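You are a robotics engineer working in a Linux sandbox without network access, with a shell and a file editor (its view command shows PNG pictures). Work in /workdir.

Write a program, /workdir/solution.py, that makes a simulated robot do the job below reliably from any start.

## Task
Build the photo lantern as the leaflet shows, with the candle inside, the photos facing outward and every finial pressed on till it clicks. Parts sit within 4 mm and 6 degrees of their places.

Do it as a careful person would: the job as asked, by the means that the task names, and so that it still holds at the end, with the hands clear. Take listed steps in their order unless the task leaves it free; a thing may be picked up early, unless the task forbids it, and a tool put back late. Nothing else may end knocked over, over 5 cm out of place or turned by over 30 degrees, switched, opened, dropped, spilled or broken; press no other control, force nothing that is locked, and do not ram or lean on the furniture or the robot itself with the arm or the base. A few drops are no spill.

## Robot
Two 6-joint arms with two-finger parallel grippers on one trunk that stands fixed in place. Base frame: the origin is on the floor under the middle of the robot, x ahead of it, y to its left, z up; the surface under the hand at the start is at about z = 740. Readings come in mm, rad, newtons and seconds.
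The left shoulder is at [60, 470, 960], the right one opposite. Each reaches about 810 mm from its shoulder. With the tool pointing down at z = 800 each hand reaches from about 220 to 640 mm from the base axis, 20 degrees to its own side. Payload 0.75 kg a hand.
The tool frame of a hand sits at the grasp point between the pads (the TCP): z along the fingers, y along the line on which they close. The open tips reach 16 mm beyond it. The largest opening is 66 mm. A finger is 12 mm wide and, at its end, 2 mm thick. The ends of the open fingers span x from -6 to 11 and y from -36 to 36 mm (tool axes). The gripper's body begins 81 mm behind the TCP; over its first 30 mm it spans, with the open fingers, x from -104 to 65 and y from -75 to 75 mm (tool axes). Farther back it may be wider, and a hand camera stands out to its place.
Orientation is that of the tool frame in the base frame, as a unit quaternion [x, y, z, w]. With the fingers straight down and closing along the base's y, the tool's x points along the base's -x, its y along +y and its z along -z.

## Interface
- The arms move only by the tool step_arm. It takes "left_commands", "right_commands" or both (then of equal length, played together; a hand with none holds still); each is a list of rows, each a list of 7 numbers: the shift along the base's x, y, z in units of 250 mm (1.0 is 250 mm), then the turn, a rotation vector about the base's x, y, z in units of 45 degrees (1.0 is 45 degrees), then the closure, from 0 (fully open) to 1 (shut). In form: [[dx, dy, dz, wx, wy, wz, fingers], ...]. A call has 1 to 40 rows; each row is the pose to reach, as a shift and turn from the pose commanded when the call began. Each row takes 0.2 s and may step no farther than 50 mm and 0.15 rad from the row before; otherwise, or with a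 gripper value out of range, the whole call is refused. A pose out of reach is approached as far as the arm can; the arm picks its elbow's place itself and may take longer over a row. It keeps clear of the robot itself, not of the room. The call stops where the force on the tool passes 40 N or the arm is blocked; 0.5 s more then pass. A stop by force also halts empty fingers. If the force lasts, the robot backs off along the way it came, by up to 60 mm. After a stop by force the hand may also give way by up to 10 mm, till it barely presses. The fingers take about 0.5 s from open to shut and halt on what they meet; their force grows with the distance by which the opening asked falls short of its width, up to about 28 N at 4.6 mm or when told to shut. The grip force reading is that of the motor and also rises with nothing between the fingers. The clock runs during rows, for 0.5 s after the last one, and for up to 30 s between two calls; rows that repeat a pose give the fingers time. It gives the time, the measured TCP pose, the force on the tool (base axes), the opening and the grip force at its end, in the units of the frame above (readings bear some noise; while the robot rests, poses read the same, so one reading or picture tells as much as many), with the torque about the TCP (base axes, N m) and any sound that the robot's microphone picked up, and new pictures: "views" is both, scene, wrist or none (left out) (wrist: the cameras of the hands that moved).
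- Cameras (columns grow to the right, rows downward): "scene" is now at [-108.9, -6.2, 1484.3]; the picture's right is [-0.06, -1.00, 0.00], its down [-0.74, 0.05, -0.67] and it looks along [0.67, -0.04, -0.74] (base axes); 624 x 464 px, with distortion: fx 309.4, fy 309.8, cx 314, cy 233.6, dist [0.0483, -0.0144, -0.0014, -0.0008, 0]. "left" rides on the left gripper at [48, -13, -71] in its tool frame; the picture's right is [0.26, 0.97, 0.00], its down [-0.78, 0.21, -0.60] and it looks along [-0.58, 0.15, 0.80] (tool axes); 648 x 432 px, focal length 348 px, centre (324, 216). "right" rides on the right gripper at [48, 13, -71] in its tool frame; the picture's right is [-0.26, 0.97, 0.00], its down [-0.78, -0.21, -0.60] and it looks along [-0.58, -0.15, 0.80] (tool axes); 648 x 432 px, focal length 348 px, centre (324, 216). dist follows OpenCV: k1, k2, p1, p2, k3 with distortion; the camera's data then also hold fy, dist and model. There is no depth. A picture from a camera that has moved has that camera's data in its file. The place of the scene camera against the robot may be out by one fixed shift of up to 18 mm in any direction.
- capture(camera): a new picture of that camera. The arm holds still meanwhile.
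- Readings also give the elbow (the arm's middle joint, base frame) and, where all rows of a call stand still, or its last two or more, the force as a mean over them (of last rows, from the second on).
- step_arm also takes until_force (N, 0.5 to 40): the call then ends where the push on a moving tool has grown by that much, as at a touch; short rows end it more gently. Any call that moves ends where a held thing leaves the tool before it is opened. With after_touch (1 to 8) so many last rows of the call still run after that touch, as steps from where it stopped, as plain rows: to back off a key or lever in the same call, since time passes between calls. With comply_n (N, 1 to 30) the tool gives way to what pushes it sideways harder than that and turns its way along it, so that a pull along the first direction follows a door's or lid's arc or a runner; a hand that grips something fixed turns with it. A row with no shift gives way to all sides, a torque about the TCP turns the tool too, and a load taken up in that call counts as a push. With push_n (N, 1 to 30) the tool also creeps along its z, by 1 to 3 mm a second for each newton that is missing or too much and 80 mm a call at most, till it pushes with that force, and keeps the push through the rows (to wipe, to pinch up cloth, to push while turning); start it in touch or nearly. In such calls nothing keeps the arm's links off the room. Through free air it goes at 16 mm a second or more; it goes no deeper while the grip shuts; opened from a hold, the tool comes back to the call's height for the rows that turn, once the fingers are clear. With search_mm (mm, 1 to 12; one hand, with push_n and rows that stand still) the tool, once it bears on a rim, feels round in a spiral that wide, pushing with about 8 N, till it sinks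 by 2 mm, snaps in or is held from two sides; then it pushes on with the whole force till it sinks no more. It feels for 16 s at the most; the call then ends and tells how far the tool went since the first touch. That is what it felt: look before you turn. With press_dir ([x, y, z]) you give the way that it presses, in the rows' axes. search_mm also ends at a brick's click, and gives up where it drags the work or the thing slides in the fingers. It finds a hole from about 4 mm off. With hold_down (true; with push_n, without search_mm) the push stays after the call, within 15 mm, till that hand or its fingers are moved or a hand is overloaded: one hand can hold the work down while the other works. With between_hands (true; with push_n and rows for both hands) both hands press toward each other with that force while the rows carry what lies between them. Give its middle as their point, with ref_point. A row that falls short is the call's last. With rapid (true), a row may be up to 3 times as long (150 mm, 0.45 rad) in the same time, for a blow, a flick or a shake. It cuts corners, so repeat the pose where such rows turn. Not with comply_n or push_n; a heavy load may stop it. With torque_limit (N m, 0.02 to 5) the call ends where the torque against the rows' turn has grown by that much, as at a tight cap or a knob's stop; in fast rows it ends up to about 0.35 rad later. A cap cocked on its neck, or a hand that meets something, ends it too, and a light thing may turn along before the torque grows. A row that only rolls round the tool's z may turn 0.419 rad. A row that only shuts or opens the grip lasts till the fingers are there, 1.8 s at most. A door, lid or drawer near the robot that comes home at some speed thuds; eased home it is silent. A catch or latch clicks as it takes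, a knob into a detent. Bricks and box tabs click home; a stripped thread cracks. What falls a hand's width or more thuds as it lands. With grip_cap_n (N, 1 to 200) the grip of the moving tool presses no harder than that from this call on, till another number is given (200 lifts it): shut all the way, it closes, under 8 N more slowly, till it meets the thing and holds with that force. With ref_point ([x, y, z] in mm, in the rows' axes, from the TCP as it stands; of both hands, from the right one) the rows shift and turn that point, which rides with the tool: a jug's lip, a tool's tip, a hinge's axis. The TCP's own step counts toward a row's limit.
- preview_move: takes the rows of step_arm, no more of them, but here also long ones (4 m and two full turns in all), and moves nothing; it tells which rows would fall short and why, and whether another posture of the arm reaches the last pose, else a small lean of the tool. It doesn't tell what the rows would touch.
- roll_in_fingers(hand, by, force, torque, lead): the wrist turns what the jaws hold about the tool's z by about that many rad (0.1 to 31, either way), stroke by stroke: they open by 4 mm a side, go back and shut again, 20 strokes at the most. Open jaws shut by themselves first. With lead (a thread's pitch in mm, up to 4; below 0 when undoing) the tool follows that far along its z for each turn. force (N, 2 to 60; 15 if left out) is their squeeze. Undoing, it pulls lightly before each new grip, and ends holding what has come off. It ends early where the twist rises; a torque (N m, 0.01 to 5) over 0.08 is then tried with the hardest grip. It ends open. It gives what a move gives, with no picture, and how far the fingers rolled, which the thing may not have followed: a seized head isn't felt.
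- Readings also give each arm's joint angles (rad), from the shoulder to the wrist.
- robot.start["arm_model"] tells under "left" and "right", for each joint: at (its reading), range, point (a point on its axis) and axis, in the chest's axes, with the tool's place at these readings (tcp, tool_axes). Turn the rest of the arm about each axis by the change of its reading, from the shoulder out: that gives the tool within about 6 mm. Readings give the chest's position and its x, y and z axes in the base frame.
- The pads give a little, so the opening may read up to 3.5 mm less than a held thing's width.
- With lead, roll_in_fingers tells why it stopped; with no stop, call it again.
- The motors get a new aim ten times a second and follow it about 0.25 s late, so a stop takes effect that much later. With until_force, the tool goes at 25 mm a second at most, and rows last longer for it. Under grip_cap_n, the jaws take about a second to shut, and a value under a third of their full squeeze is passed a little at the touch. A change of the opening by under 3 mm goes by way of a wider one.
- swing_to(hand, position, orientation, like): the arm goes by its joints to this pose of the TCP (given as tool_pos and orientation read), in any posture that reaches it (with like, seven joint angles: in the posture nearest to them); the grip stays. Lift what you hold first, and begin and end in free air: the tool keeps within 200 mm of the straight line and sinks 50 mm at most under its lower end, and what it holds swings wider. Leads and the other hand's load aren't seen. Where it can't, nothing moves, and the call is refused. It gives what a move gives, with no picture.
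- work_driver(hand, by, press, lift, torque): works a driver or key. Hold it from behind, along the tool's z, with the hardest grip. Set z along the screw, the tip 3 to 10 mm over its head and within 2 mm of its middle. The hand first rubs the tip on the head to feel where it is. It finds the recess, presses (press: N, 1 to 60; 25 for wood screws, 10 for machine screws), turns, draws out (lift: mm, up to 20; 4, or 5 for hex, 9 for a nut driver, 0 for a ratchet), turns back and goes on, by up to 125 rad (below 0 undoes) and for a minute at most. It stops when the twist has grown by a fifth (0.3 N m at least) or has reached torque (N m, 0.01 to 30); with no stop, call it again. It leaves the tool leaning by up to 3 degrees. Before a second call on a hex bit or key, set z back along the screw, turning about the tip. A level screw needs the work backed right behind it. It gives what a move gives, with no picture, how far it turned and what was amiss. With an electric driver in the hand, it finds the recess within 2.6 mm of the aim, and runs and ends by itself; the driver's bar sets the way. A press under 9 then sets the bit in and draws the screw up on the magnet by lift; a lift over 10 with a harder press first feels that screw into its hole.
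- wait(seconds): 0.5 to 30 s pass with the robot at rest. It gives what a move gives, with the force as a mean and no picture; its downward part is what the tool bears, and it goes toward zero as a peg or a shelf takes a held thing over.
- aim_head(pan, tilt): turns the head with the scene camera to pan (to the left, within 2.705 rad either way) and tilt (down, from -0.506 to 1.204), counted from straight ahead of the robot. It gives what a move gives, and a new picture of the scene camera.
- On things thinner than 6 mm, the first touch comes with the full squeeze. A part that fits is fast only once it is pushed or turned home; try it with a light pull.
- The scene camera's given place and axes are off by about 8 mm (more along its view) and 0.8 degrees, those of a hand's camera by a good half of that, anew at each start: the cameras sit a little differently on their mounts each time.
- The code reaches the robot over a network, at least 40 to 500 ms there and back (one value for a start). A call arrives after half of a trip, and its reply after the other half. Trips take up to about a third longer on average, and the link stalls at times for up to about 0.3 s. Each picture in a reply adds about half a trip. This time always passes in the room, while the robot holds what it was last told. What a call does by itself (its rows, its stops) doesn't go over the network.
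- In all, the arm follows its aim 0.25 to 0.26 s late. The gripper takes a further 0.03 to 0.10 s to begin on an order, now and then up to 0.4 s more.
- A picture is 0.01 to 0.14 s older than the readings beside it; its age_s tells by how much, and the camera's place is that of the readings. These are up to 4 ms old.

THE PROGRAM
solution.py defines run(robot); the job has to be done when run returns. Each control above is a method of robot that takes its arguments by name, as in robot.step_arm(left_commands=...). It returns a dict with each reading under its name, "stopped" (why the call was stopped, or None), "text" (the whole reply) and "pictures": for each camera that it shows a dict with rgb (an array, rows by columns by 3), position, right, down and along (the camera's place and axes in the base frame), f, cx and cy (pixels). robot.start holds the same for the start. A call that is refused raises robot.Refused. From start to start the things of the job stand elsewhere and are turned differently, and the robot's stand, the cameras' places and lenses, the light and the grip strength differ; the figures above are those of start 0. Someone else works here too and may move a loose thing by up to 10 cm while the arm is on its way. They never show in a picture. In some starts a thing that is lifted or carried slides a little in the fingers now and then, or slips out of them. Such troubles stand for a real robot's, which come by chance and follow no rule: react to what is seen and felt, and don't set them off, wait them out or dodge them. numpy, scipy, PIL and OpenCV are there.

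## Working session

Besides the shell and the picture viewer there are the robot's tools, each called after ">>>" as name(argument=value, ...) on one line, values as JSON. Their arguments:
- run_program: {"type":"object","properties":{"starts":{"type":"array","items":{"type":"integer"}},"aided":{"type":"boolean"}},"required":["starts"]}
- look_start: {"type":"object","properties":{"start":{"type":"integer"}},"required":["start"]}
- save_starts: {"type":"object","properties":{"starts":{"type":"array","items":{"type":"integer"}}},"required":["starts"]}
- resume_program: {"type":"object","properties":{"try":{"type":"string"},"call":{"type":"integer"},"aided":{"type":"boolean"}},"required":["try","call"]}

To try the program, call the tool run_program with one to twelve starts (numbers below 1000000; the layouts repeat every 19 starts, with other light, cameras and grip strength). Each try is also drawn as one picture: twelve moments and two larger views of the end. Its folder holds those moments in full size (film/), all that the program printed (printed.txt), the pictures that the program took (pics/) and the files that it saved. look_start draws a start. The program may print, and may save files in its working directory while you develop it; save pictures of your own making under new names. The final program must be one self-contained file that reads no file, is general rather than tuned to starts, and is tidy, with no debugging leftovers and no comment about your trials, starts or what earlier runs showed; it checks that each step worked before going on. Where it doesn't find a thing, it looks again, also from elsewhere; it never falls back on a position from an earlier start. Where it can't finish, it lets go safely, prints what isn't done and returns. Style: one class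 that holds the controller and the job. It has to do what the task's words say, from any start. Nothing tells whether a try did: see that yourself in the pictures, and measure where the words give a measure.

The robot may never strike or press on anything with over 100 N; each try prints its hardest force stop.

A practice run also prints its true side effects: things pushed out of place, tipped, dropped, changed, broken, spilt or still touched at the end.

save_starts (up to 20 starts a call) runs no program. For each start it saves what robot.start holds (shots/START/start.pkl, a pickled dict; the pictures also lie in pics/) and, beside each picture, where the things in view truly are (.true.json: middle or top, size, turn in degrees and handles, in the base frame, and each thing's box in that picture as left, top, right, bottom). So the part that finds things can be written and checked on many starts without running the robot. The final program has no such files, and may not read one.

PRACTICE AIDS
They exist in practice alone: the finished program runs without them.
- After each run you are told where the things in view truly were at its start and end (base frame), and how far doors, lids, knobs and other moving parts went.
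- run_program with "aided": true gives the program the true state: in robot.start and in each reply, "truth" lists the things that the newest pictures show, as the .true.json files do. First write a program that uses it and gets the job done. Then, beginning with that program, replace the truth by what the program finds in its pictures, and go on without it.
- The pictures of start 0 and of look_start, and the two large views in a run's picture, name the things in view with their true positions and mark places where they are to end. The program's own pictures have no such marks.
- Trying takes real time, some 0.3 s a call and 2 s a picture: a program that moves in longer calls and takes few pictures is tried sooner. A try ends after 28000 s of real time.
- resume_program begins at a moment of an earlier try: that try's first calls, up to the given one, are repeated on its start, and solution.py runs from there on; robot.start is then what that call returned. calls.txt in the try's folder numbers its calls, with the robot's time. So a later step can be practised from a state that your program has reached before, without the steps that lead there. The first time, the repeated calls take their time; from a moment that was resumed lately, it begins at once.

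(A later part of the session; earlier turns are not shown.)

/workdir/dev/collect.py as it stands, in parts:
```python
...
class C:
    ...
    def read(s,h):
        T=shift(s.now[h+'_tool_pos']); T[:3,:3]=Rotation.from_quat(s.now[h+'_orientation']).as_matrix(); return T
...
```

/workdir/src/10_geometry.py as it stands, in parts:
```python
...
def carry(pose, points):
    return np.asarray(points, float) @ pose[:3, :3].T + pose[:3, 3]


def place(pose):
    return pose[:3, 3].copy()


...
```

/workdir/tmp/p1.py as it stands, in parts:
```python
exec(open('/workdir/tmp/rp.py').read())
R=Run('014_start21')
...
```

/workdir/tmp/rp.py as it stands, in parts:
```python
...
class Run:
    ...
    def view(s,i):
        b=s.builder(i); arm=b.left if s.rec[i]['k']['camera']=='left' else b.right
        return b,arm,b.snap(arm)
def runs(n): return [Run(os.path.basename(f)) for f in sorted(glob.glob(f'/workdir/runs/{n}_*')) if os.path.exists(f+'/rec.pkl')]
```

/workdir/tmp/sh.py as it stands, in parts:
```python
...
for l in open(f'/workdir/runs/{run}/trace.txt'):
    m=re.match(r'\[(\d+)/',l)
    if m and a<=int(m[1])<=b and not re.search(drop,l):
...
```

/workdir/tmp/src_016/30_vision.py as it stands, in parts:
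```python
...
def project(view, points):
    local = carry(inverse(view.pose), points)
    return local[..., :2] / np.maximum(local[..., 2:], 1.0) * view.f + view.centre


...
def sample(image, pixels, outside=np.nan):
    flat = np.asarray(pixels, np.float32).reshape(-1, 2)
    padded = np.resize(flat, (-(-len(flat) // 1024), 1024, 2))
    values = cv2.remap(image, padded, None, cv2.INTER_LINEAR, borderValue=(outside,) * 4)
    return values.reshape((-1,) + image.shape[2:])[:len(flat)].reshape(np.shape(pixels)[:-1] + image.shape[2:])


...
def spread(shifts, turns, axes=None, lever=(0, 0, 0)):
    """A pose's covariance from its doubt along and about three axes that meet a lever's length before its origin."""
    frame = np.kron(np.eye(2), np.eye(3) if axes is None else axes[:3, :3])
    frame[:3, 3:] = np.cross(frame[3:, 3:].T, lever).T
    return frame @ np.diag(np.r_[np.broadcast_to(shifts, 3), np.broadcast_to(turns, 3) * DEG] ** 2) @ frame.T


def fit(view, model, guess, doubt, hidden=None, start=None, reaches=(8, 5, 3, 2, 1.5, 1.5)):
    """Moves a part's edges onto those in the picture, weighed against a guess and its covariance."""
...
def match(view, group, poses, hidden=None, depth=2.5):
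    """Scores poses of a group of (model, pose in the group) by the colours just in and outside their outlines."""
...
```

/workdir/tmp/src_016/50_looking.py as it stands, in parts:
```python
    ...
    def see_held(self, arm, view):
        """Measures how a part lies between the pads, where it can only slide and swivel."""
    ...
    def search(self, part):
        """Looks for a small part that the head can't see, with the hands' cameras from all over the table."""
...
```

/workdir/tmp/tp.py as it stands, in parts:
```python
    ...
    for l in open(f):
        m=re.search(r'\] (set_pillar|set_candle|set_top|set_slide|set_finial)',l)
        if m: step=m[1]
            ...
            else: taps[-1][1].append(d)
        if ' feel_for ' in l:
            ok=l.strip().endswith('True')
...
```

View /workdir/tmp/a.png

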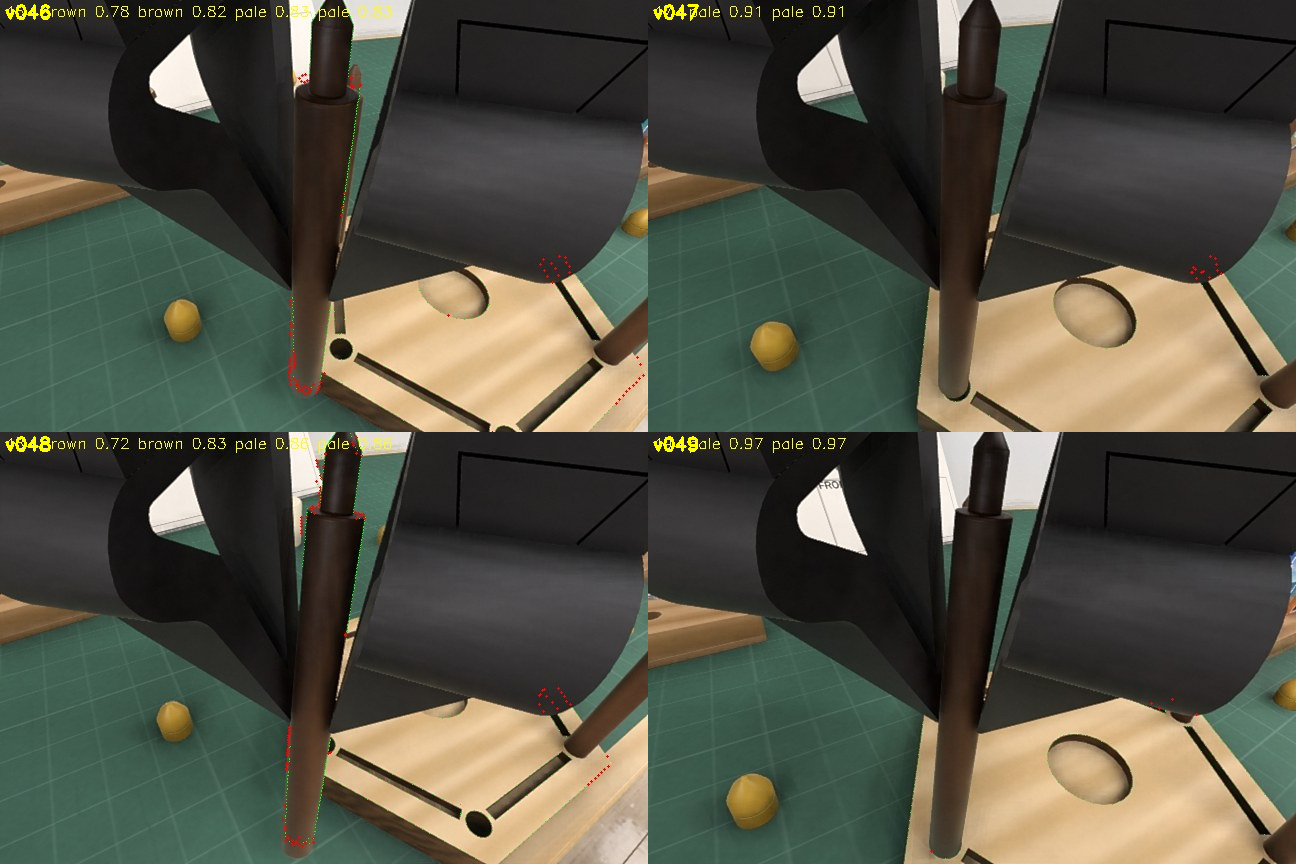

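```bash
cd /workdir && cat src/30_vision.py
```

```text
# ---------------------------------------------------------------- seeing

MAT_TINT = np.array([-0.39, 0.0, -0.20])
RED, BLUE, LIGHT, WARM = (1, 0, 0), (0, 1, 0), (0, 0, 1), (1, 0.3, 0)
COLOURS = {  # ramps (measure, its value for "not at all", its value for "fully"), all of which must hold
    "mat": [(RED, -0.15, -0.28), (BLUE, -0.45, -0.33), (BLUE, 0.1, -0.03)],
    "wood": [(RED, 0.0, 0.07), (RED, 0.3, 0.21), (BLUE, -0.1, -0.19), (BLUE, -0.62, -0.5), (LIGHT, 0.1, 0.45)],
    "pale": [(LIGHT, 0.0, 0.6)],
    "rack": [(RED, 0.12, 0.2), (RED, 0.45, 0.35), (BLUE, -0.66, -0.54), (LIGHT, -0.6, -0.3), (LIGHT, 0.65, 0.4)],
    "brown": [(RED, 0.02, 0.24), (BLUE, -0.8, -0.62), (LIGHT, 0.6, -0.5)],
    "white": [(RED, -0.16, -0.05), (RED, 0.13, 0.06), (BLUE, -0.33, -0.22), (BLUE, 0.1, 0.03), (LIGHT, 0.0, 0.5)],
    "gold": [(RED, -0.1, 0.08), (WARM, 0.2, 0.08), (BLUE, -0.42, -0.75)],
    "blue": [(RED, -0.1, -0.3), (BLUE, 0.05, 0.35)],
    "orange": [(RED, 0.25, 0.42), (BLUE, -0.42, -0.65)],
    "green": [(RED, -0.25, -0.42), (BLUE, -0.28, -0.5)],
}


def given_pose(picture):
    pose = shift(picture["position"])
    axes = np.stack([picture["right"], picture["down"], picture["along"]], 1)
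    pose[:3, :3] = Rotation.from_matrix(axes).as_matrix()
    return pose


def make_view(picture, pose=None):
    """A picture made ready for measuring: free of distortion and with its colours told against the mat's."""
    rgb = np.asarray(picture["rgb"], np.float32)
    f, centre = picture["f"], np.array([picture["cx"], picture["cy"]], float) - 0.5
    if picture.get("dist") is not None:
        given = np.array([[f, 0, centre[0]], [0, picture.get("fy", f), centre[1]], [0, 0, 1]])
        square = np.array([[f, 0, centre[0]], [0, f, centre[1]], [0, 0, 1]])
        rgb = cv2.undistort(rgb, given, np.asarray(picture["dist"], float), None, square)
    pose = given_pose(picture) if pose is None else pose
    logs = np.log(cv2.GaussianBlur(rgb, (0, 0), 0.6) + 2)
    mat = (2 * logs[..., 1] - logs[..., 0] - logs[..., 2] > 0.35) & (logs[..., 1] > logs[..., 0] + 0.15) & (rgb[..., 1] > 30)
    logs -= np.median(logs[mat], 0) if mat.sum() > 3000 else np.log(95) + MAT_TINT
    logs += MAT_TINT.astype(np.float32)
    return SimpleNamespace(rgb=rgb, linear=255 * (rgb / 255) ** 2.2, f=f, centre=centre, pose=pose, maps={},
                           hidden=np.zeros(rgb.shape[:2], np.uint8),
                           red=logs[..., 0] - logs[..., 1], blue=logs[..., 2] - logs[..., 1], light=logs[..., 1])


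def likeness(view, colour):
    """How much each pixel looks like a colour, from 0 to 1."""
    if colour == "card":
        return np.maximum.reduce([likeness(view, name) for name in SLIDES])
    if colour not in view.maps:
        result = np.ones(view.light.shape, np.float32)
        for (to_red, to_blue, to_light), none, full in COLOURS[colour]:
            value = to_red * view.red + to_blue * view.blue + to_light * view.light
            result = np.minimum(result, np.clip((value - none) / (full - none), 0, 1))
        view.maps[colour] = result.astype(np.float32)
    return view.maps[colour]


def project(view, points):
    local = carry(inverse(view.pose), points)
    return local[..., :2] / np.maximum(local[..., 2:], 1.0) * view.f + view.centre


def on_plane(view, pixels, height):
    """The points at a height that show in these pixels."""
    pixels = np.asarray(pixels, float)
    rays = np.concatenate([(pixels - view.centre) / view.f, np.ones_like(pixels[..., :1])], -1) @ view.pose[:3, :3].T
    return place(view.pose) + rays * ((height - view.pose[2, 3]) / np.minimum(rays[..., 2:], -1e-3))


def sample(image, pixels, outside=np.nan):
    flat = np.asarray(pixels, np.float32).reshape(-1, 2)
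    padded = np.resize(flat, (-(-len(flat) // 1024), 1024, 2))
    values = cv2.remap(image, padded, None, cv2.INTER_LINEAR, borderValue=(outside,) * 4)
    return values.reshape((-1,) + image.shape[2:])[:len(flat)].reshape(np.shape(pixels)[:-1] + image.shape[2:])


def cover(view, solids, margin=2):
    """The pixels that the hand's own fingers or these convex solids hide."""
    mask = view.hidden.copy()
    for corners in solids:
        corners = corners[carry(inverse(view.pose), corners)[:, 2] > 5]
        if len(corners) > 2:
            hull = cv2.convexHull(np.round(np.clip(project(view, corners), -5e3, 5e3)).astype(np.int32))
            cv2.fillConvexPoly(mask, hull, 1)
    return cv2.dilate(mask, np.ones((2 * margin + 1,) * 2, np.uint8))


def solids_of(model, pose):
    return [carry(pose, corners) for corners in model.solids]


def outline(view, model, pose):
    """Points of a part (in its own frame) that lie on edges in the picture, and the outward normals there."""
    if model.rims is not None:
        points, out = model.rims[:, 0], model.rims[:, 1]
        here = project(view, carry(pose, points))
        along = project(view, carry(pose, points + 0.1 * np.cross(out, UP))) - here
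        normals = along[:, ::-1] * [1, -1] / (np.linalg.norm(along, axis=1, keepdims=True) + 1e-9)
        return points, normals * np.sign(((project(view, carry(pose, points + 0.1 * out)) - here) * normals).sum(1))[:, None]
    pixels = [project(view, corners).astype(np.float32) for corners in solids_of(model, pose)]
    hulls = [cv2.convexHull(p, returnPoints=False)[:, 0] for p in pixels]
    points, normals = [], []
    for k, (corners, hull) in enumerate(zip(model.solids, hulls)):
        start, end = pixels[k][hull], pixels[k][np.roll(hull, -1)]
        lengths = np.linalg.norm(end - start, axis=1) + 1e-9
        ends = np.cumsum(lengths)
        count = int(np.clip(ends[-1] / 3, 16, 220))
        stations = (np.arange(count) + 0.5) / count * ends[-1]
        edge = np.searchsorted(ends, stations)
        share = 1 - (ends[edge] - stations) / lengths[edge]
        depth = np.maximum(carry(inverse(view.pose) @ pose, corners)[:, 2], 1.0)
        near, far = hull[edge], np.roll(hull, -1)[edge]
        at = start[edge] + share[:, None] * (end - start)[edge]
        share = share * depth[near] / (share * depth[near] + (1 - share) * depth[far])
        normal = ((end - start) / lengths[:, None])[edge][:, ::-1] * [1, -1]
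        normal *= np.sign(((at - pixels[k].mean(0)) * normal).sum(1))[:, None]
        free = np.ones(count, bool)
        for other in set(range(len(hulls))) - {k}:
            free &= [cv2.pointPolygonTest(pixels[other][hulls[other]], tuple(map(float, p)), True) < -1.5 for p in at]
        points.append((corners[near] + share[:, None] * (corners[far] - corners[near]))[free])
        normals.append(normal[free])
    return np.concatenate(points), np.concatenate(normals)


def find_edges(view, model, pixels, normals, reach):
    """How far along each normal the part ends, and whether it does so there. Only a far edge is told by colour."""
    offsets = np.arange(-reach - 2.5, reach + 2.6, 0.5)
    spots = pixels[:, None] + normals[:, None] * offsets[:, None]
    like = sample(view.light * 1.6 if model.rims is not None else likeness(view, model.colour), spots)
    slope, linear = (np.linalg.norm(rgb[:, 2:] - rgb[:, :-2], axis=2) for rgb in (sample(view.rgb, spots), sample(view.linear, spots)))
    slope, linear = (np.nan_to_num(s + np.roll(s, 1, 1) / 2 + np.roll(s, -1, 1) / 2) / 2 for s in (slope, linear))
    n = len(offsets) - 10
    drop = np.clip(sum(like[:, k:k + n] - like[:, 10 - k:10 - k + n] for k in (1, 2, 3)) / 3, 0, 1)
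    drop = np.nan_to_num(drop + (0 if model.rims is not None else 0.1 if reach > 3 else 0.5))
    score = drop * np.sqrt(slope[:, 4:-4]) * np.exp(-0.5 * (offsets[5:-5] / (reach + 1)) ** 2)
    rows, best = np.arange(len(pixels)), score.argmax(1)
    peak = best + 4 + np.stack([linear[rows, best + 4 + k] for k in range(-3, 4)], 1).argmax(1) - 3
    a, b, c = linear[rows, peak - 1], linear[rows, peak], linear[rows, peak + 1]
    found = offsets[peak + 1] + 0.5 * np.clip(0.5 * (a - c) / np.minimum(a - 2 * b + c, -1e-6), -1, 1)
    return found, (drop[rows, best] > 0.2) & (slope[rows, peak] > 3)


def spread(shifts, turns, axes=None, lever=(0, 0, 0)):
    """A pose's covariance from its doubt along and about three axes that meet a lever's length before its origin."""
    frame = np.kron(np.eye(2), np.eye(3) if axes is None else axes[:3, :3])
    frame[:3, 3:] = np.cross(frame[3:, 3:].T, lever).T
    return frame @ np.diag(np.r_[np.broadcast_to(shifts, 3), np.broadcast_to(turns, 3) * DEG] ** 2) @ frame.T


def fit(view, model, guess, doubt, hidden=None, start=None, reaches=(8, 5, 3, 2, 1.5, 1.5)):
    """Moves a part's edges onto those in the picture, weighed against a guess and its covariance."""
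    pose, prior = (guess if start is None else start), np.linalg.inv(doubt)
    hidden = cover(view, []) if hidden is None else hidden
    result = SimpleNamespace(pose=pose, doubt=doubt, share=0.0, count=0, seen=0)
    for reach in reaches:
        points, normals = outline(view, model, pose)
        pixels = project(view, carry(pose, points))
        shown = (sample(hidden, pixels, 1) == 0) & (sample(hidden, pixels + 3 * normals, 1) == 0)
        if shown.sum() < 8:
            return result
        points, normals, pixels = points[shown], normals[shown], pixels[shown]
        offsets, good = find_edges(view, model, pixels, normals, reach)
        targets = pixels + normals * offsets[:, None]
        scale = max(0.45, reach / 4)
        for _ in range(4):
            world = carry(pose, points)
            local = carry(inverse(view.pose), world)
            misses = ((targets - project(view, world)) * normals).sum(1)
            slopes = np.c_[normals, -(normals * local[:, :2]).sum(1) / local[:, 2]] * (view.f / local[:, 2:]) @ view.pose[:3, :3].T
            jacobian = np.c_[slopes, np.cross(world - place(pose), slopes)]
            weights = good / (1 + (misses / scale) ** 2) ** 2 / scale ** 2 * min(1.0, 80 / len(points))
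            information = jacobian.T @ (jacobian * weights[:, None]) + prior
            pose = nudged(pose, np.linalg.solve(information, jacobian.T @ (weights * misses) + prior @ gap(pose, guess)))
        agree = good & (np.abs(misses) < 1.0)
        result = SimpleNamespace(pose=pose, doubt=np.linalg.inv(information), share=agree.mean(), count=int(agree.sum()),
                                 seen=len(points), pixels=targets, agree=agree, misses=misses, points=points)
    return result


def poses_around(pose, span, step, turns=(0.0,), lifts=(0.0,)):
    """Poses on a level grid round a pose, each also turned about the upright and lifted."""
    line = np.arange(-np.floor(span / step), np.floor(span / step) + 1) * step
    spots = np.array([(x, y, z) for x in line for y in line for z in lifts if np.hypot(x, y) <= span + 1e-6])
    return poses_at(place(pose) + spots, [turn_z(angle) @ pose for angle in turns])


def poses_at(spots, attitudes):
    poses = np.tile(np.array(attitudes), (len(spots), 1, 1))
    poses[:, :3, 3] = np.repeat(spots, len(attitudes), axis=0)
    return poses


def match(view, group, poses, hidden=None, depth=2.5):
    """Scores poses of a group of (model, pose in the group) by the colours just in and outside their outlines."""
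    hidden = cover(view, []) if hidden is None else hidden
    usual, scores = poses[len(poses) // 2], np.zeros(len(poses))
    for model, local in group:
        points, normals = outline(view, model, usual @ local)
        keep = slice(None, None, max(1, len(points) * len(group) // (100 if len(poses) > 3000 else 250)))
        world, normals = carry(usual @ local, points[keep]), normals[keep]
        across = normals @ view.pose[:3, :2].T * carry(inverse(view.pose), world)[:, 2:] * depth / view.f
        like = cv2.GaussianBlur(likeness(view, model.colour), (0, 0), depth / 2)
        like[hidden > 0] = np.nan
        inner, outer = (sample(like, project(view, carry(inverse(usual), world + side * across)
                                             @ poses[:, :3, :3].transpose(0, 2, 1) + poses[:, None, :3, 3]))
                        for side in (-1, 1))
        scores += np.nan_to_num(inner - outer).mean(1) / len(group)
    return scores


def best_match(view, group, poses, hidden=None, depth=2.5):
    scores = match(view, group, poses, hidden, depth)
    return poses[scores.argmax()], scores.max()


def alone(model):
    return [(model, np.eye(4))]


def mat_outline(view):
    """The corners of the mat on the table."""
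    mask = cv2.morphologyEx((likeness(view, "mat") > 0.5).astype(np.uint8), cv2.MORPH_OPEN, np.ones((3, 3)))
    _, labels, stats, _ = cv2.connectedComponentsWithStats(mask)
    rows, columns = np.nonzero(labels == 1 + stats[1:, cv2.CC_STAT_AREA].argmax())
    return on_plane(view, cv2.convexHull(np.c_[columns, rows].astype(np.int32))[:, 0], TABLE)


def footprint(points):
    return cv2.convexHull(points[:, :2].astype(np.float32))[:, 0]


def inside(corners, point):
    """How far a point lies inside a level polygon; below 0 outside."""
    return cv2.pointPolygonTest(corners[:, :2].astype(np.float32), (float(point[0]), float(point[1])), True)


def candidates(view, mat, group, turns, count, spacing, hidden=None):
    """The best poses, with their scores, of a group that stands somewhere on the mat."""
    model, local = group[0]
    spots = np.array([(x, y, TABLE) for x in np.arange(mat[:, 0].min(), 850, 7.0) for y in np.arange(-750, 750, 7.0)])
    like = cv2.dilate(likeness(view, model.colour), np.ones((7 if len(group) == 1 else 25,) * 2))
    middle = local[2, 3] + model.solids[0][:, 2].mean()
    spots = spots[sample(like, project(view, spots + middle * UP), 0) > 0.5]
    spots = [spot for spot in spots if inside(mat, spot) > 0]
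    if not spots:
        return []
    poses = poses_at(spots, [turn_z(angle) for angle in turns])
    scores, found = match(view, group, poses, hidden, 1.2), []
    while len(found) < count + 1 and scores.max() > 0:
        top = poses[scores.argmax()]
        spins = np.linspace(-4, 4, 9) * DEG if len(turns) > 1 else (0.0,)
        found.append(best_match(view, group, poses_around(top, 8, 2, spins), hidden, 1.2))
        scores[np.linalg.norm(poses[:, :3, 3] - place(top), axis=1) < spacing] = 0
    return sorted(found, key=lambda entry: -entry[1])[:count]


def find_plate(view, model, guess, doubt, hidden=None):
    """Fits a plate whose place is known to within a covariance: from the guess, or from where its looks match best."""
    sigma = np.sqrt(np.diag(doubt))
    found = fit(view, model, guess, doubt, hidden, None, (6, 4, 2, 1.5, 1.5))
    turns = np.linspace(-1, 1, 7) * min(3 * sigma[5], 27 * DEG)
    for lift in (None, 0.0, 15.0, -15.0, 30.0, -30.0)[:1 if sigma[0] <= 3 else 2 if sigma[2] <= 5 else 6]:
        if found.share > 0.8 and found.count > 12 * sigma[0]:
            break
        if lift is None:
            poses = poses_around(guess, min(4 * sigma[0], 14), 2, np.arange(-9, 10, 1.5) * DEG)
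            start, reaches = best_match(view, alone(model), poses, hidden, 4)[0], (6, 4, 2, 1.5, 1.5)
        else:
            start = best_match(view, alone(brim(model)), poses_around(guess, 3 * sigma[0], 6, turns, [lift]), hidden, 7)[0]
            poses = poses_around(start, 6, 2, np.arange(-6, 7, 1.5) * DEG)
            start, reaches = best_match(view, alone(brim(model)), poses, hidden, 4)[0], (16, 12, 8, 5, 3, 2, 1.5, 1.5)
        found = max(found, fit(view, model, guess, doubt, hidden, start, reaches), key=lambda found: found.share * found.count)
    return found


def is_sure(found):
    """Whether enough of a plate's edges agree with a fit to fix its place."""
    return found.share > 0.65 and found.count >= 20 and np.linalg.eigvalsh(found.doubt[:2, :2]).max() < 2.0


def is_thick(view, pose):
    """How little mat shows where the near side of a plate as thick as the base would be."""
    side = carry(pose, lathe([(PLATE_RADIUS, 7)], 6))
    side = np.concatenate([side * t + np.roll(side, 1, 0) * (1 - t) for t in (0.25, 0.5, 0.75)])
    near = np.argsort(np.linalg.norm(side - place(view.pose), axis=1))[:6]
    return 1 - np.nanmean(sample(likeness(view, "mat"), project(view, side[near])))


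# ---------------------------------------------------------------- how the arms truly stand

# An arm's errors: six joint offsets, a shift of its foot, and a shift and a turn of its camera.
ERROR_SPREAD = np.r_[np.array([1.2, 0.5, 0.5, 3.0, 3.0, 3.0]) * DEG, 6, 6, 6, 4, 4, 4, np.full(3, 0.45 * DEG)]
MOUNTS = {hand: camera_mount(hand) for hand in SIDE}


def true_tool(hand, joints, errors):
    return shift(errors[6:9]) @ forward(hand, joints + errors[:6])


def true_mount(hand, errors):
    return nudged(MOUNTS[hand], errors[9:])


def calibrate(sightings, errors):
    """The errors of both arms that explain sightings of level plates; those of one spot show the same pose."""
    spots = list(dict.fromkeys(s.spot for s in sightings))
    firsts = [next(s for s in sightings if s.spot == spot) for spot in spots]
    seen = [true_tool(s.hand, s.joints, errors[s.hand]) @ true_mount(s.hand, errors[s.hand]) @ s.plate for s in firsts]
    whiten = [np.linalg.cholesky(np.linalg.inv(s.doubt + spread([0.15, 0.15, 0.2], 0.07))).T for s in sightings]

    def unpack(x):
        return dict(zip(SIDE, x[:30].reshape(2, 15) * ERROR_SPREAD))

    def misfit(x):
        trial, rows = unpack(x), [x[:30]]
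        mounts = {hand: true_mount(hand, trial[hand]) for hand in SIDE}
        for s, weight in zip(sightings, whiten):
            at = x[30 + 3 * spots.index(s.spot):][:3]
            plate = true_tool(s.hand, s.joints, trial[s.hand]) @ mounts[s.hand] @ s.plate
            rows.append(weight @ np.r_[place(plate) - (at[0], at[1], s.height), -plate[1, 2], plate[0, 2],
                                       wrap(yaw(plate) - at[2] * DEG, SIXTH)])
        return np.concatenate(rows)

    start = np.concatenate([errors[hand] / ERROR_SPREAD for hand in SIDE] + [(*p[:2, 3], yaw(p) / DEG) for p in seen])
    solved = least_squares(misfit, start, loss="soft_l1", f_scale=2.0, max_nfev=25)
    return unpack(solved.x), solved.fun[30:].reshape(-1, 6)


def tool_of(arm, joints=None):
    """Where an arm's tool truly is."""
    return true_tool(arm.name, arm.joints if joints is None else joints, arm.errors)


def joints_for(arm, pose):
    return backward(arm.name, shift(-arm.errors[6:9]) @ pose) - arm.errors[:6]


def reachable(arm, joints):
    """Whether the joints are within their ranges and the wrist is off the robot's body."""
    wrist = carry(forward(arm.name, joints), (0, 0, -WRIST))
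    return (joints > JOINT_LOW).all() and (joints < JOINT_HIGH).all() and (wrist[0] > 215 or wrist[2] > 1040)


def straight(arm, start, goal, pace=25.0):
    """The joint angles along a straight line between two poses, pulled in where it leaves the reach."""
    step = gap(start, goal)
    count = int(np.ceil(max(np.linalg.norm(step[:3]) / pace, np.linalg.norm(step[3:]) / pace * 330, 1e-3)))
    path = []
    for share in np.arange(count + 1) / count:
        pose = nudged(start, step * share)
        while (joints := joints_for(arm, pose))[2] < 0.38:
            pose = shift(-2 * level(joints[0])) @ pose
        path.append(joints)
    return path


def paced(arm, path):
    """A path cut into rows that are short enough, ending slowly so that the joints stop where they should."""
    rows = [path[0]]
    for start, end in zip(path, path[1:]):
        step = gap(forward(arm.name, start), forward(arm.name, end))
        count = int(np.ceil(max(np.linalg.norm(step[:3]) / 26, np.linalg.norm(step[3:]) / 0.08, np.abs(end - start).max() / 0.08)))
        rows += [start + (end - start) * k / count for k in range(1, count + 1)]
    last, before = rows[-1], rows[max(len(rows) - 2, 0)]
    return rows[1:-1] + [last + (before - last) * share for share in (0.4, 0.2, 0.08, 0.02, 0.0)]


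# ---------------------------------------------------------------- keeping clear

CELL, GROUND_CORNER, GROUND_SIZE = 2.0, np.array([100.0, -900.0]), (900, 450)


def height_map(solids, margin):
    """The height of the highest solid within a margin of each spot on the table."""
    heights = np.full(GROUND_SIZE, TABLE, np.float32)
    for corners in sorted(solids, key=lambda corners: corners[:, 2].max()):
        cells = np.round((corners[:, :2] - GROUND_CORNER) / CELL).astype(np.int32)
        cv2.fillConvexPoly(heights, cv2.convexHull(cells), float(corners[:, 2].max()))
    return cv2.dilate(heights, cv2.getStructuringElement(cv2.MORPH_ELLIPSE, (2 * int(margin / CELL) + 1,) * 2))


def headroom(heights, points):
    """How far the lowest of some points is above a height map."""
    x, y = np.clip(np.round((points[:, :2] - GROUND_CORNER) / CELL).astype(int), 0, np.array(GROUND_SIZE[::-1]) - 1).T
    return (points[:, 2] - heights[y, x]).min()


def bulk(model):
    """Points on a cylinder round a part."""
    corners = np.concatenate(model.solids)
    radius = np.hypot(corners[:, 0], corners[:, 1]).max()
    return lathe([(radius * 0.4, 0), (radius * 0.7, 0), (radius, 0), (radius, corners[:, 2].max())], 24)
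```

```bash
cd /workdir && cat > tmp/f1.py <<'E'
exec(open('/workdir/tmp/rp.py').read())
import re
tiles=[]
for R in runs('016'):
    tr=open(f'runs/{R.name}/trace.txt').read().split('\n')
    for i in R.caps:
        r=R.rec[i]
        if r['stack'][-3:-1]==['bring','snap'] or ('bring' in r['stack'] and 'set_pillar' in r['stack']):
            if 'set_pillar' not in r['stack']: continue
            b,arm,v=R.view(i); part=arm.held
            b.see_held(arm,v)
            f=fit(v,part.model,part.pose,spread(.01,.01),reaches=(1.5,))
            foot=f.points[:,2]<1.5
            L=[l for l in tr if re.match(r'\[(\d+)/',l) and int(re.match(r'\[(\d+)/',l)[1])>i]
            n=0;new=False
            for l in L:
                if ' land ' in l: new=True
                if ' descend ' in l and new: n+=1; new=False
                if ' feel_for ' in l: ok=l.strip().endswith('True'); break
            u=project(v,place(part.pose)); bg=sample(v.light,u+[0,-14])
            good=ok and n==1
            print(R.name[-2:],r['pic'],'foot %.2f all %.2f bg %.1f'%(f.agree[foot].mean() if foot.any() else -1,f.share,bg),'OK' if good else 'FAIL %d'%n, place(part.grasp))
            if not good:
                im=np.clip(v.rgb[...,::-1],0,255).astype(np.uint8); im=cv2.copyMakeBorder(im,40,40,40,40,0); x,y=np.round(u).astype(int)+40
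                t=cv2.resize(im[y-35:y+35,x-35:x+35],None,fx=3,fy=3,interpolation=cv2.INTER_CUBIC)
                for p in project(v,carry(part.pose,f.points)): cv2.circle(t,tuple(np.round((p+40-(x-35,y-35)+.5)*3-.5).astype(int)),1,(0,255,255),-1)
                t=t[::-1,::-1].copy(); cv2.putText(t,f"{R.name[-2:]} {r['pic']}",(3,14),0,.5,(0,0,255),2); tiles.append(t)
while len(tiles)%6: tiles.append(np.zeros_like(tiles[0]))
cv2.imwrite('tmp/a.png',np.vstack([np.hstack(tiles[i:i+6]) for i in range(0,len(tiles),6)]))
E
python3 tmp/f1.py | sort -k4,4n | awk '{print}' | cut -c1-70
```

```text
50 58 foot -1.00 all 0.86 bg nan FAIL 5 [42.12 -0.4  73.66]
36 56 foot 0.00 all 0.82 bg 0.3 OK [15.56 -0.07 82.74]
42 46 foot 0.08 all 0.88 bg -0.1 OK [15.69  0.5  83.54]
35 34 foot 0.17 all 0.92 bg nan OK [33.87 -0.14 78.12]
35 50 foot 0.21 all 0.86 bg -0.0 OK [17.    0.62 81.57]
43 53 foot 0.23 all 0.87 bg 0.3 OK [16.97 -0.39 82.63]
50 46 foot 0.29 all 0.82 bg -0.3 FAIL 5 [16.94  0.92 76.65]
50 48 foot 0.53 all 0.84 bg -0.3 FAIL 5 [26.91  0.75 73.75]
36 40 foot 0.62 all 0.77 bg -0.4 FAIL 5 [22.6   0.11 74.49]
36 60 foot 0.93 all 0.85 bg -0.2 OK [13.96  0.46 83.39]
38 50 foot 0.93 all 0.84 bg 0.0 OK [13.72  0.46 81.95]
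47 50 foot 0.93 all 0.94 bg 0.3 OK [17.66  0.35 83.68]
49 54 foot 0.93 all 0.80 bg 0.0 OK [32.48  0.02 79.77]
34 32 foot 1.00 all 0.96 bg -0.4 FAIL 2 [27.69 -0.29 50.95]
34 36 foot 1.00 all 0.89 bg -0.1 OK [17.   -0.17 74.55]
34 40 foot 1.00 all 0.96 bg 0.1 OK [21.74  0.09 70.1 ]
34 44 foot 1.00 all 0.94 bg 0.1 OK [13.91 -0.41 83.15]
34 48 foot 1.00 all 0.97 bg 0.1 OK [13.01 -0.01 84.72]
34 52 foot 1.00 all 0.96 bg 0.0 OK [14.36  0.46 83.81]
35 32 foot 1.00 all 0.92 bg 0.4 FAIL 5 [16.93 -0.43 83.4 ]
35 38 foot 1.00 all 0.94 bg 0.4 OK [16.25  0.88 77.68]
35 42 foot 1.00 all 0.90 bg 0.4 OK [14.32  0.83 81.56]
35 46 foot 1.00 all 0.93 bg 0.3 OK [15.85  0.69 82.58]
35 54 foot 1.00 all 0.86 bg 0.4 FAIL 4 [13.96  0.86 81.83]
36 34 foot 1.00 all 0.90 bg -0.2 OK [14.93  0.19 82.34]
36 38 foot 1.00 all 0.88 bg -0.3 FAIL 5 [17.02  0.14 75.71]
36 48 foot 1.00 all 0.80 bg -0.2 OK [19.73  0.03 73.85]
36 52 foot 1.00 all 0.87 bg -0.2 OK [14.64  0.63 83.46]
38 30 foot 1.00 all 0.86 bg -0.2 OK [22.2   0.65 68.32]
38 34 foot 1.00 all 0.94 bg -0.3 OK [22.75  0.2  68.28]
38 38 foot 1.00 all 0.94 bg 0.2 OK [14.21  0.02 83.64]
38 42 foot 1.00 all 0.91 bg 0.4 OK [14.98  0.95 82.25]
38 46 foot 1.00 all 0.91 bg 0.3 OK [15.5   0.64 82.82]
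40 34 foot 1.00 all 0.87 bg 0.2 OK [22.85  0.39 70.45]
40 38 foot 1.00 all 0.95 bg 0.3 OK [18.56  0.54 77.81]
40 42 foot 1.00 all 0.92 bg 0.4 OK [18.81  0.41 75.32]
40 46 foot 1.00 all 0.93 bg -0.1 OK [15.41  0.32 82.88]
40 50 foot 1.00 all 0.94 bg -0.2 OK [16.95  0.43 82.43]
40 54 foot 1.00 all 0.91 bg 0.0 OK [13.94  0.52 82.8 ]
42 30 foot 1.00 all 0.95 bg -0.4 OK [21.88 -0.36 67.52]
42 34 foot 1.00 all 0.98 bg -0.2 OK [20.11  0.31 74.09]
42 38 foot 1.00 all 0.99 bg 0.1 OK [18.77  0.09 72.29]
42 42 foot 1.00 all 0.92 bg 0.0 OK [13.63 -0.1  81.63]
42 50 foot 1.00 all 0.97 bg -0.1 OK [15.2   0.54 84.59]
43 29 foot 1.00 all 0.96 bg 0.3 OK [14.95 -0.63 84.3 ]
43 33 foot 1.00 all 0.85 bg -0.1 OK [19.45 -0.19 76.94]
43 37 foot 1.00 all 0.97 bg 0.3 OK [15.79  0.34 84.27]
43 41 foot 1.00 all 0.95 bg -0.0 OK [15.91 -0.09 84.08]
43 45 foot 1.00 all 0.94 bg -0.1 FAIL 5 [14.68  0.11 83.15]
47 34 foot 1.00 all 0.93 bg -0.2 OK [23.15 -0.31 59.83]
47 38 foot 1.00 all 0.97 bg -0.3 OK [25.86  0.24 58.9 ]
47 42 foot 1.00 all 0.90 bg 0.1 OK [19.58 -0.02 75.7 ]
47 46 foot 1.00 all 0.99 bg 0.2 OK [20.65 -0.1  78.34]
47 54 foot 1.00 all 0.96 bg -0.1 OK [21.69  0.65 65.47]
49 34 foot 1.00 all 0.98 bg 0.6 OK [22.71 -0.18 71.25]
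49 38 foot 1.00 all 0.98 bg 0.5 OK [20.78 -0.11 69.92]
49 42 foot 1.00 all 0.92 bg 0.6 FAIL 5 [15.   -0.49 83.57]
49 44 foot 1.00 all 0.93 bg 0.6 OK [23.88 -0.09 81.35]
49 48 foot 1.00 all 0.86 bg 0.5 OK [15.67  0.07 83.15]
49 52 foot 1.00 all 0.93 bg -0.0 FAIL 5 [15.7  -0.19 83.46]
49 58 foot 1.00 all 0.94 bg 0.1 OK [15.22 -0.1  79.83]
50 30 foot 1.00 all 0.99 bg 0.0 OK [23.8  -0.4  63.34]
50 34 foot 1.00 all 0.93 bg 0.0 OK [22.46  0.2  67.37]
50 38 foot 1.00 all 0.94 bg 0.5 OK [15.61 -0.09 84.76]
50 42 foot 1.00 all 0.93 bg 0.4 OK [14.81  0.04 85.52]
50 56 foot 1.00 all 0.93 bg -0.1 FAIL 5 [27.1  -0.22 80.01]Traceback (most recent call last):
  File "/workdir/tmp/f1.py", line 25, in <module>
    t=cv2.resize(im[y-35:y+35,x-35:x+35],None,fx=3,fy=3,interpolation=cv2.INTER_CUBIC)
cv2.error: OpenCV(4.12.0) /io/opencv/modules/imgproc/src/resize.cpp:4208: error: (-215:Assertion failed) !ssize.empty() in function 'resize'
```

View /workdir/tmp/a.png

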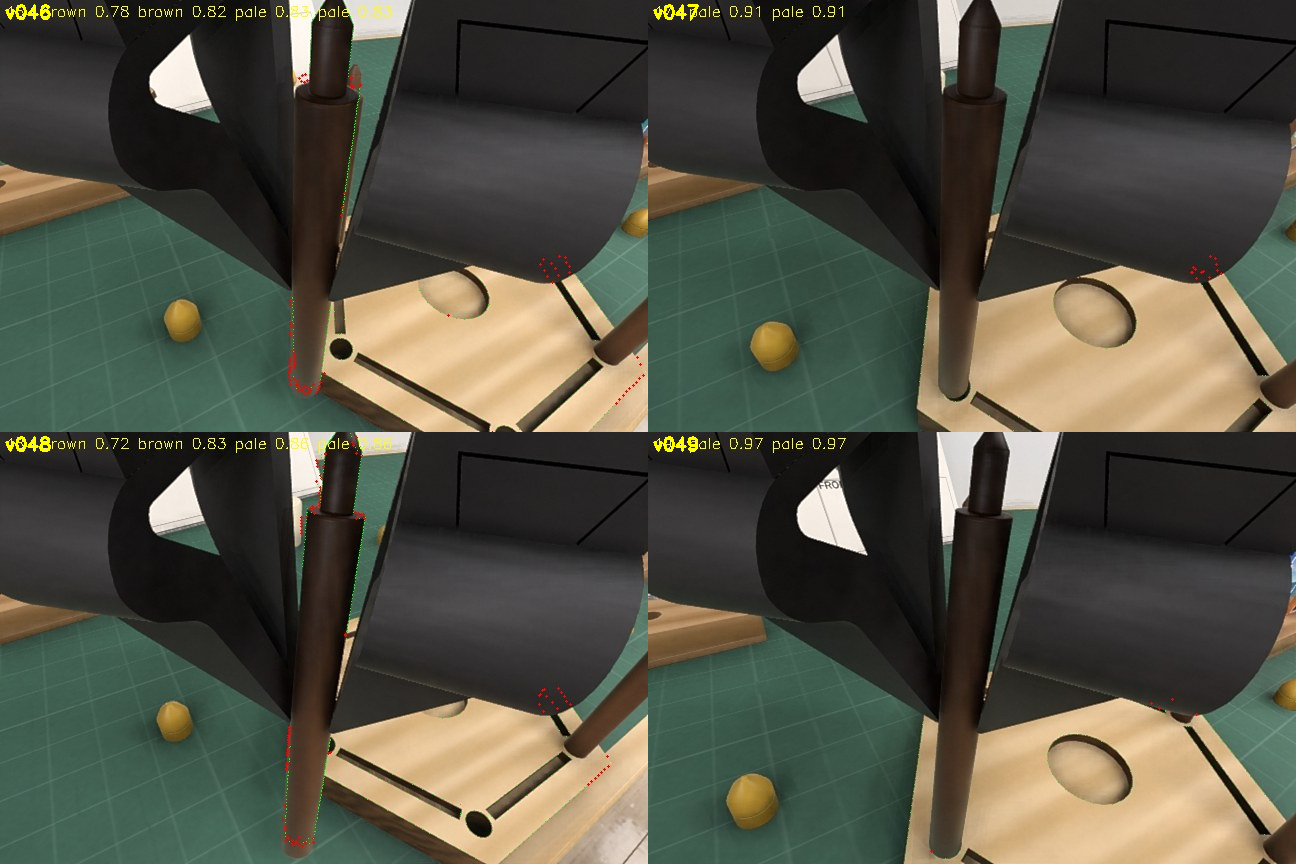

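```bash
cd /workdir && sed -i 's/if not good:/if (not good or f.agree[foot].mean()<.5) and 0<u[1]:/' tmp/f1.py && python3 tmp/f1.py 2>&1 | grep -v "OK" | tail -8
```

```text
49 42 foot 1.00 all 0.92 bg 0.6 FAIL 5 [15.   -0.49 83.57]
49 52 foot 1.00 all 0.93 bg -0.0 FAIL 5 [15.7  -0.19 83.46]
50 46 foot 0.29 all 0.82 bg -0.3 FAIL 5 [16.94  0.92 76.65]
50 48 foot 0.53 all 0.84 bg -0.3 FAIL 5 [26.91  0.75 73.75]
50 56 foot 1.00 all 0.93 bg -0.1 FAIL 5 [27.1  -0.22 80.01]
50 58 foot -1.00 all 0.86 bg nan FAIL 5 [42.12 -0.4  73.66]
50 60 foot -1.00 all 0.92 bg nan FAIL 4 [51.46  0.01 67.41]
51 50 foot 1.00 all 0.90 bg -0.0 FAIL 4 [17.19  0.67 74.4 ]
```

View /workdir/tmp/a.png

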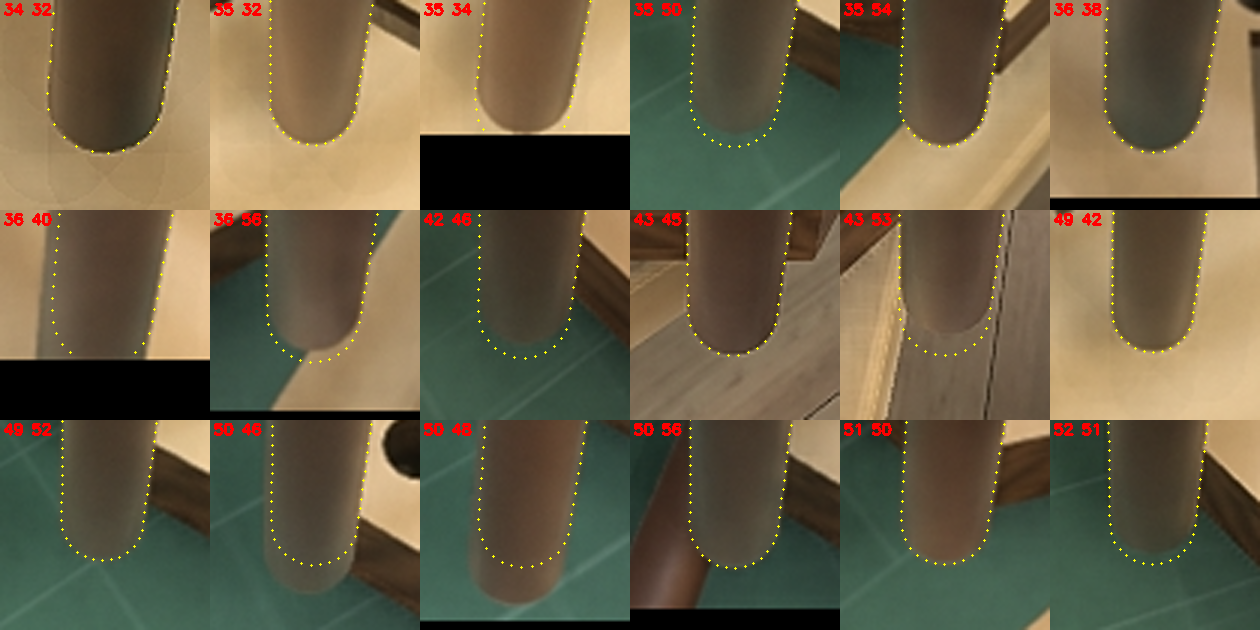

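```bash
cd /workdir && cat > tmp/tz.py <<'E'
exec(open('/workdir/tmp/rp.py').read())
R=Run(sys.argv[1]); pat=sys.argv[2]; last={}
for i,r in enumerate(R.rec):
    t=r['o'].get('truth')
    if not t: continue
    for e in t:
        n=e.get('name') or e.get('thing')
        if not __import__('re').search(pat,n): continue
        p=np.array(e.get('middle') or e.get('top'),float)
        if n in last and np.abs(p-last[n]).max()>=float(sys.argv[3]) and i>=int(sys.argv[4]) and (len(sys.argv)<6 or i<=int(sys.argv[5])):
            print(i+1,r['pic'],n,last[n],'->',p,e.get('turn'),[s for s in r['stack'] if s not in('attempt','_attempt','build','run','<module>')][-4:])
            last[n]=p
        elif n not in last or i<int(sys.argv[4]): last[n]=p
E
python3 - <<'E'
exec(open('/workdir/tmp/rp.py').read())
R=Run('016_start34')
print(R.rec[R.caps[-1]]['o']['truth'][:3]); print([e.get('name') for e in R.rec[R.caps[-1]]['o']['truth']])
E
grep -n "STEP\|TROUBLE" runs/016_start34/trace.txt | cut -c1-140 | sed -n 9,40p
```

```text
[{'name': 'lantern base', 'centre': [364.0, 14.0, 752.0], 'size': [200.0, 173.0, 24.0], 'yaw': -114.0, 'tilt': 0, 'foot_top_z': [740.0, 763.0]}, {'name': 'lantern pillar', 'centre': [282.0, 8.0, 812.0], 'size': [12.0, 12.0, 133.0], 'yaw': -96.0, 'tilt': 2, 'foot_top_z': [745.0, 879.0]}, {'name': 'lantern pillar', 'centre': [318.0, 82.0, 812.0], 'size': [12.0, 12.0, 133.0], 'yaw': -133.0, 'tilt': 2, 'foot_top_z': [745.0, 879.0]}]
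['lantern base', 'lantern pillar', 'lantern pillar', 'lantern pillar', 'lantern top', 'blue photo slide', 'orange photo slide', 'green photo slide', 'blue photo slide', 'orange photo slide', 'green photo slide', 'gold finial', 'gold finial', 'gold finial', 'gold finial', 'gold finial']
400:[235/54] STEP set_candle clock 600.8 real 411
447:[259/59] STEP set_top clock 648.1 real 441
487:[281/63] STEP set_slide clock 692.1 real 479
547:[314/69] STEP set_slide clock 771.6 real 555
623:[362/77] STEP set_slide clock 885.9 real 657
697:[406/85] STEP set_slide clock 991.2 real 764
771:[450/93] STEP set_slide clock 1094.8 real 872
868:[508/104] STEP set_slide clock 1229.8 real 1018
946:[557/112] STEP set_finial clock 1350.5 real 1149
1039:[609/119] STEP set_finial clock 1444.5 real 1252
1142:[661/126] STEP set_finial clock 1535.3 real 1362
1163:[668/128] TROUBLE RuntimeError('the finial 6 is not where it was') ['set_finial', 'put_aside', 'pick', 'take_hold']
1164:[668/128] STEP recover clock 1554.3 real 1374
1167:[671/129] STEP set_finial clock 1562.2 real 1381
1264:[721/136] STEP set_finial clock 1649.3 real 1486
1356:[769/143] STEP set_finial clock 1733.5 real 1607
1448:[817/150] STEP set_finial clock 1812.8 real 1714
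1487:[839/154] TROUBLE RuntimeError('the top is not where it was') ['set_finial', 'turn_lantern', 'take_hold']
1488:[839/154] STEP recover clock 1865.1 real 1801
1491:[842/155] STEP set_finial clock 1872.7 real 1807
1576:[893/162] STEP <lambda> clock 1965.9 real 1918
1604:[907/164] TROUBLE RuntimeError('the lantern is not where it was turned to') ['<lambda>', 'turn_lantern']
1605:[907/164] STEP recover clock 1999.9 real 2020
1608:[911/165] STEP <lambda> clock 2009.5 real 2027
1618:[914/166] TROUBLE RuntimeError('the top is not where it was') ['<lambda>', 'turn_lantern', 'take_hold']
1619:[914/166] STEP recover clock 2017.2 real 2032
1622:[917/167] STEP <lambda> clock 2024.3 real 2037
1632:[920/168] TROUBLE RuntimeError('the top is not where it was') ['<lambda>', 'turn_lantern', 'take_hold']
1633:[920/168] STEP recover clock 2031.9 real 2041
1636:[923/169] STEP <lambda> clock 2039.0 real 2046
1646:[926/170] TROUBLE RuntimeError('the top is not where it was') ['<lambda>', 'turn_lantern', 'take_hold']
1647:[926/170] STEP recover clock 2046.7 real 2051
```

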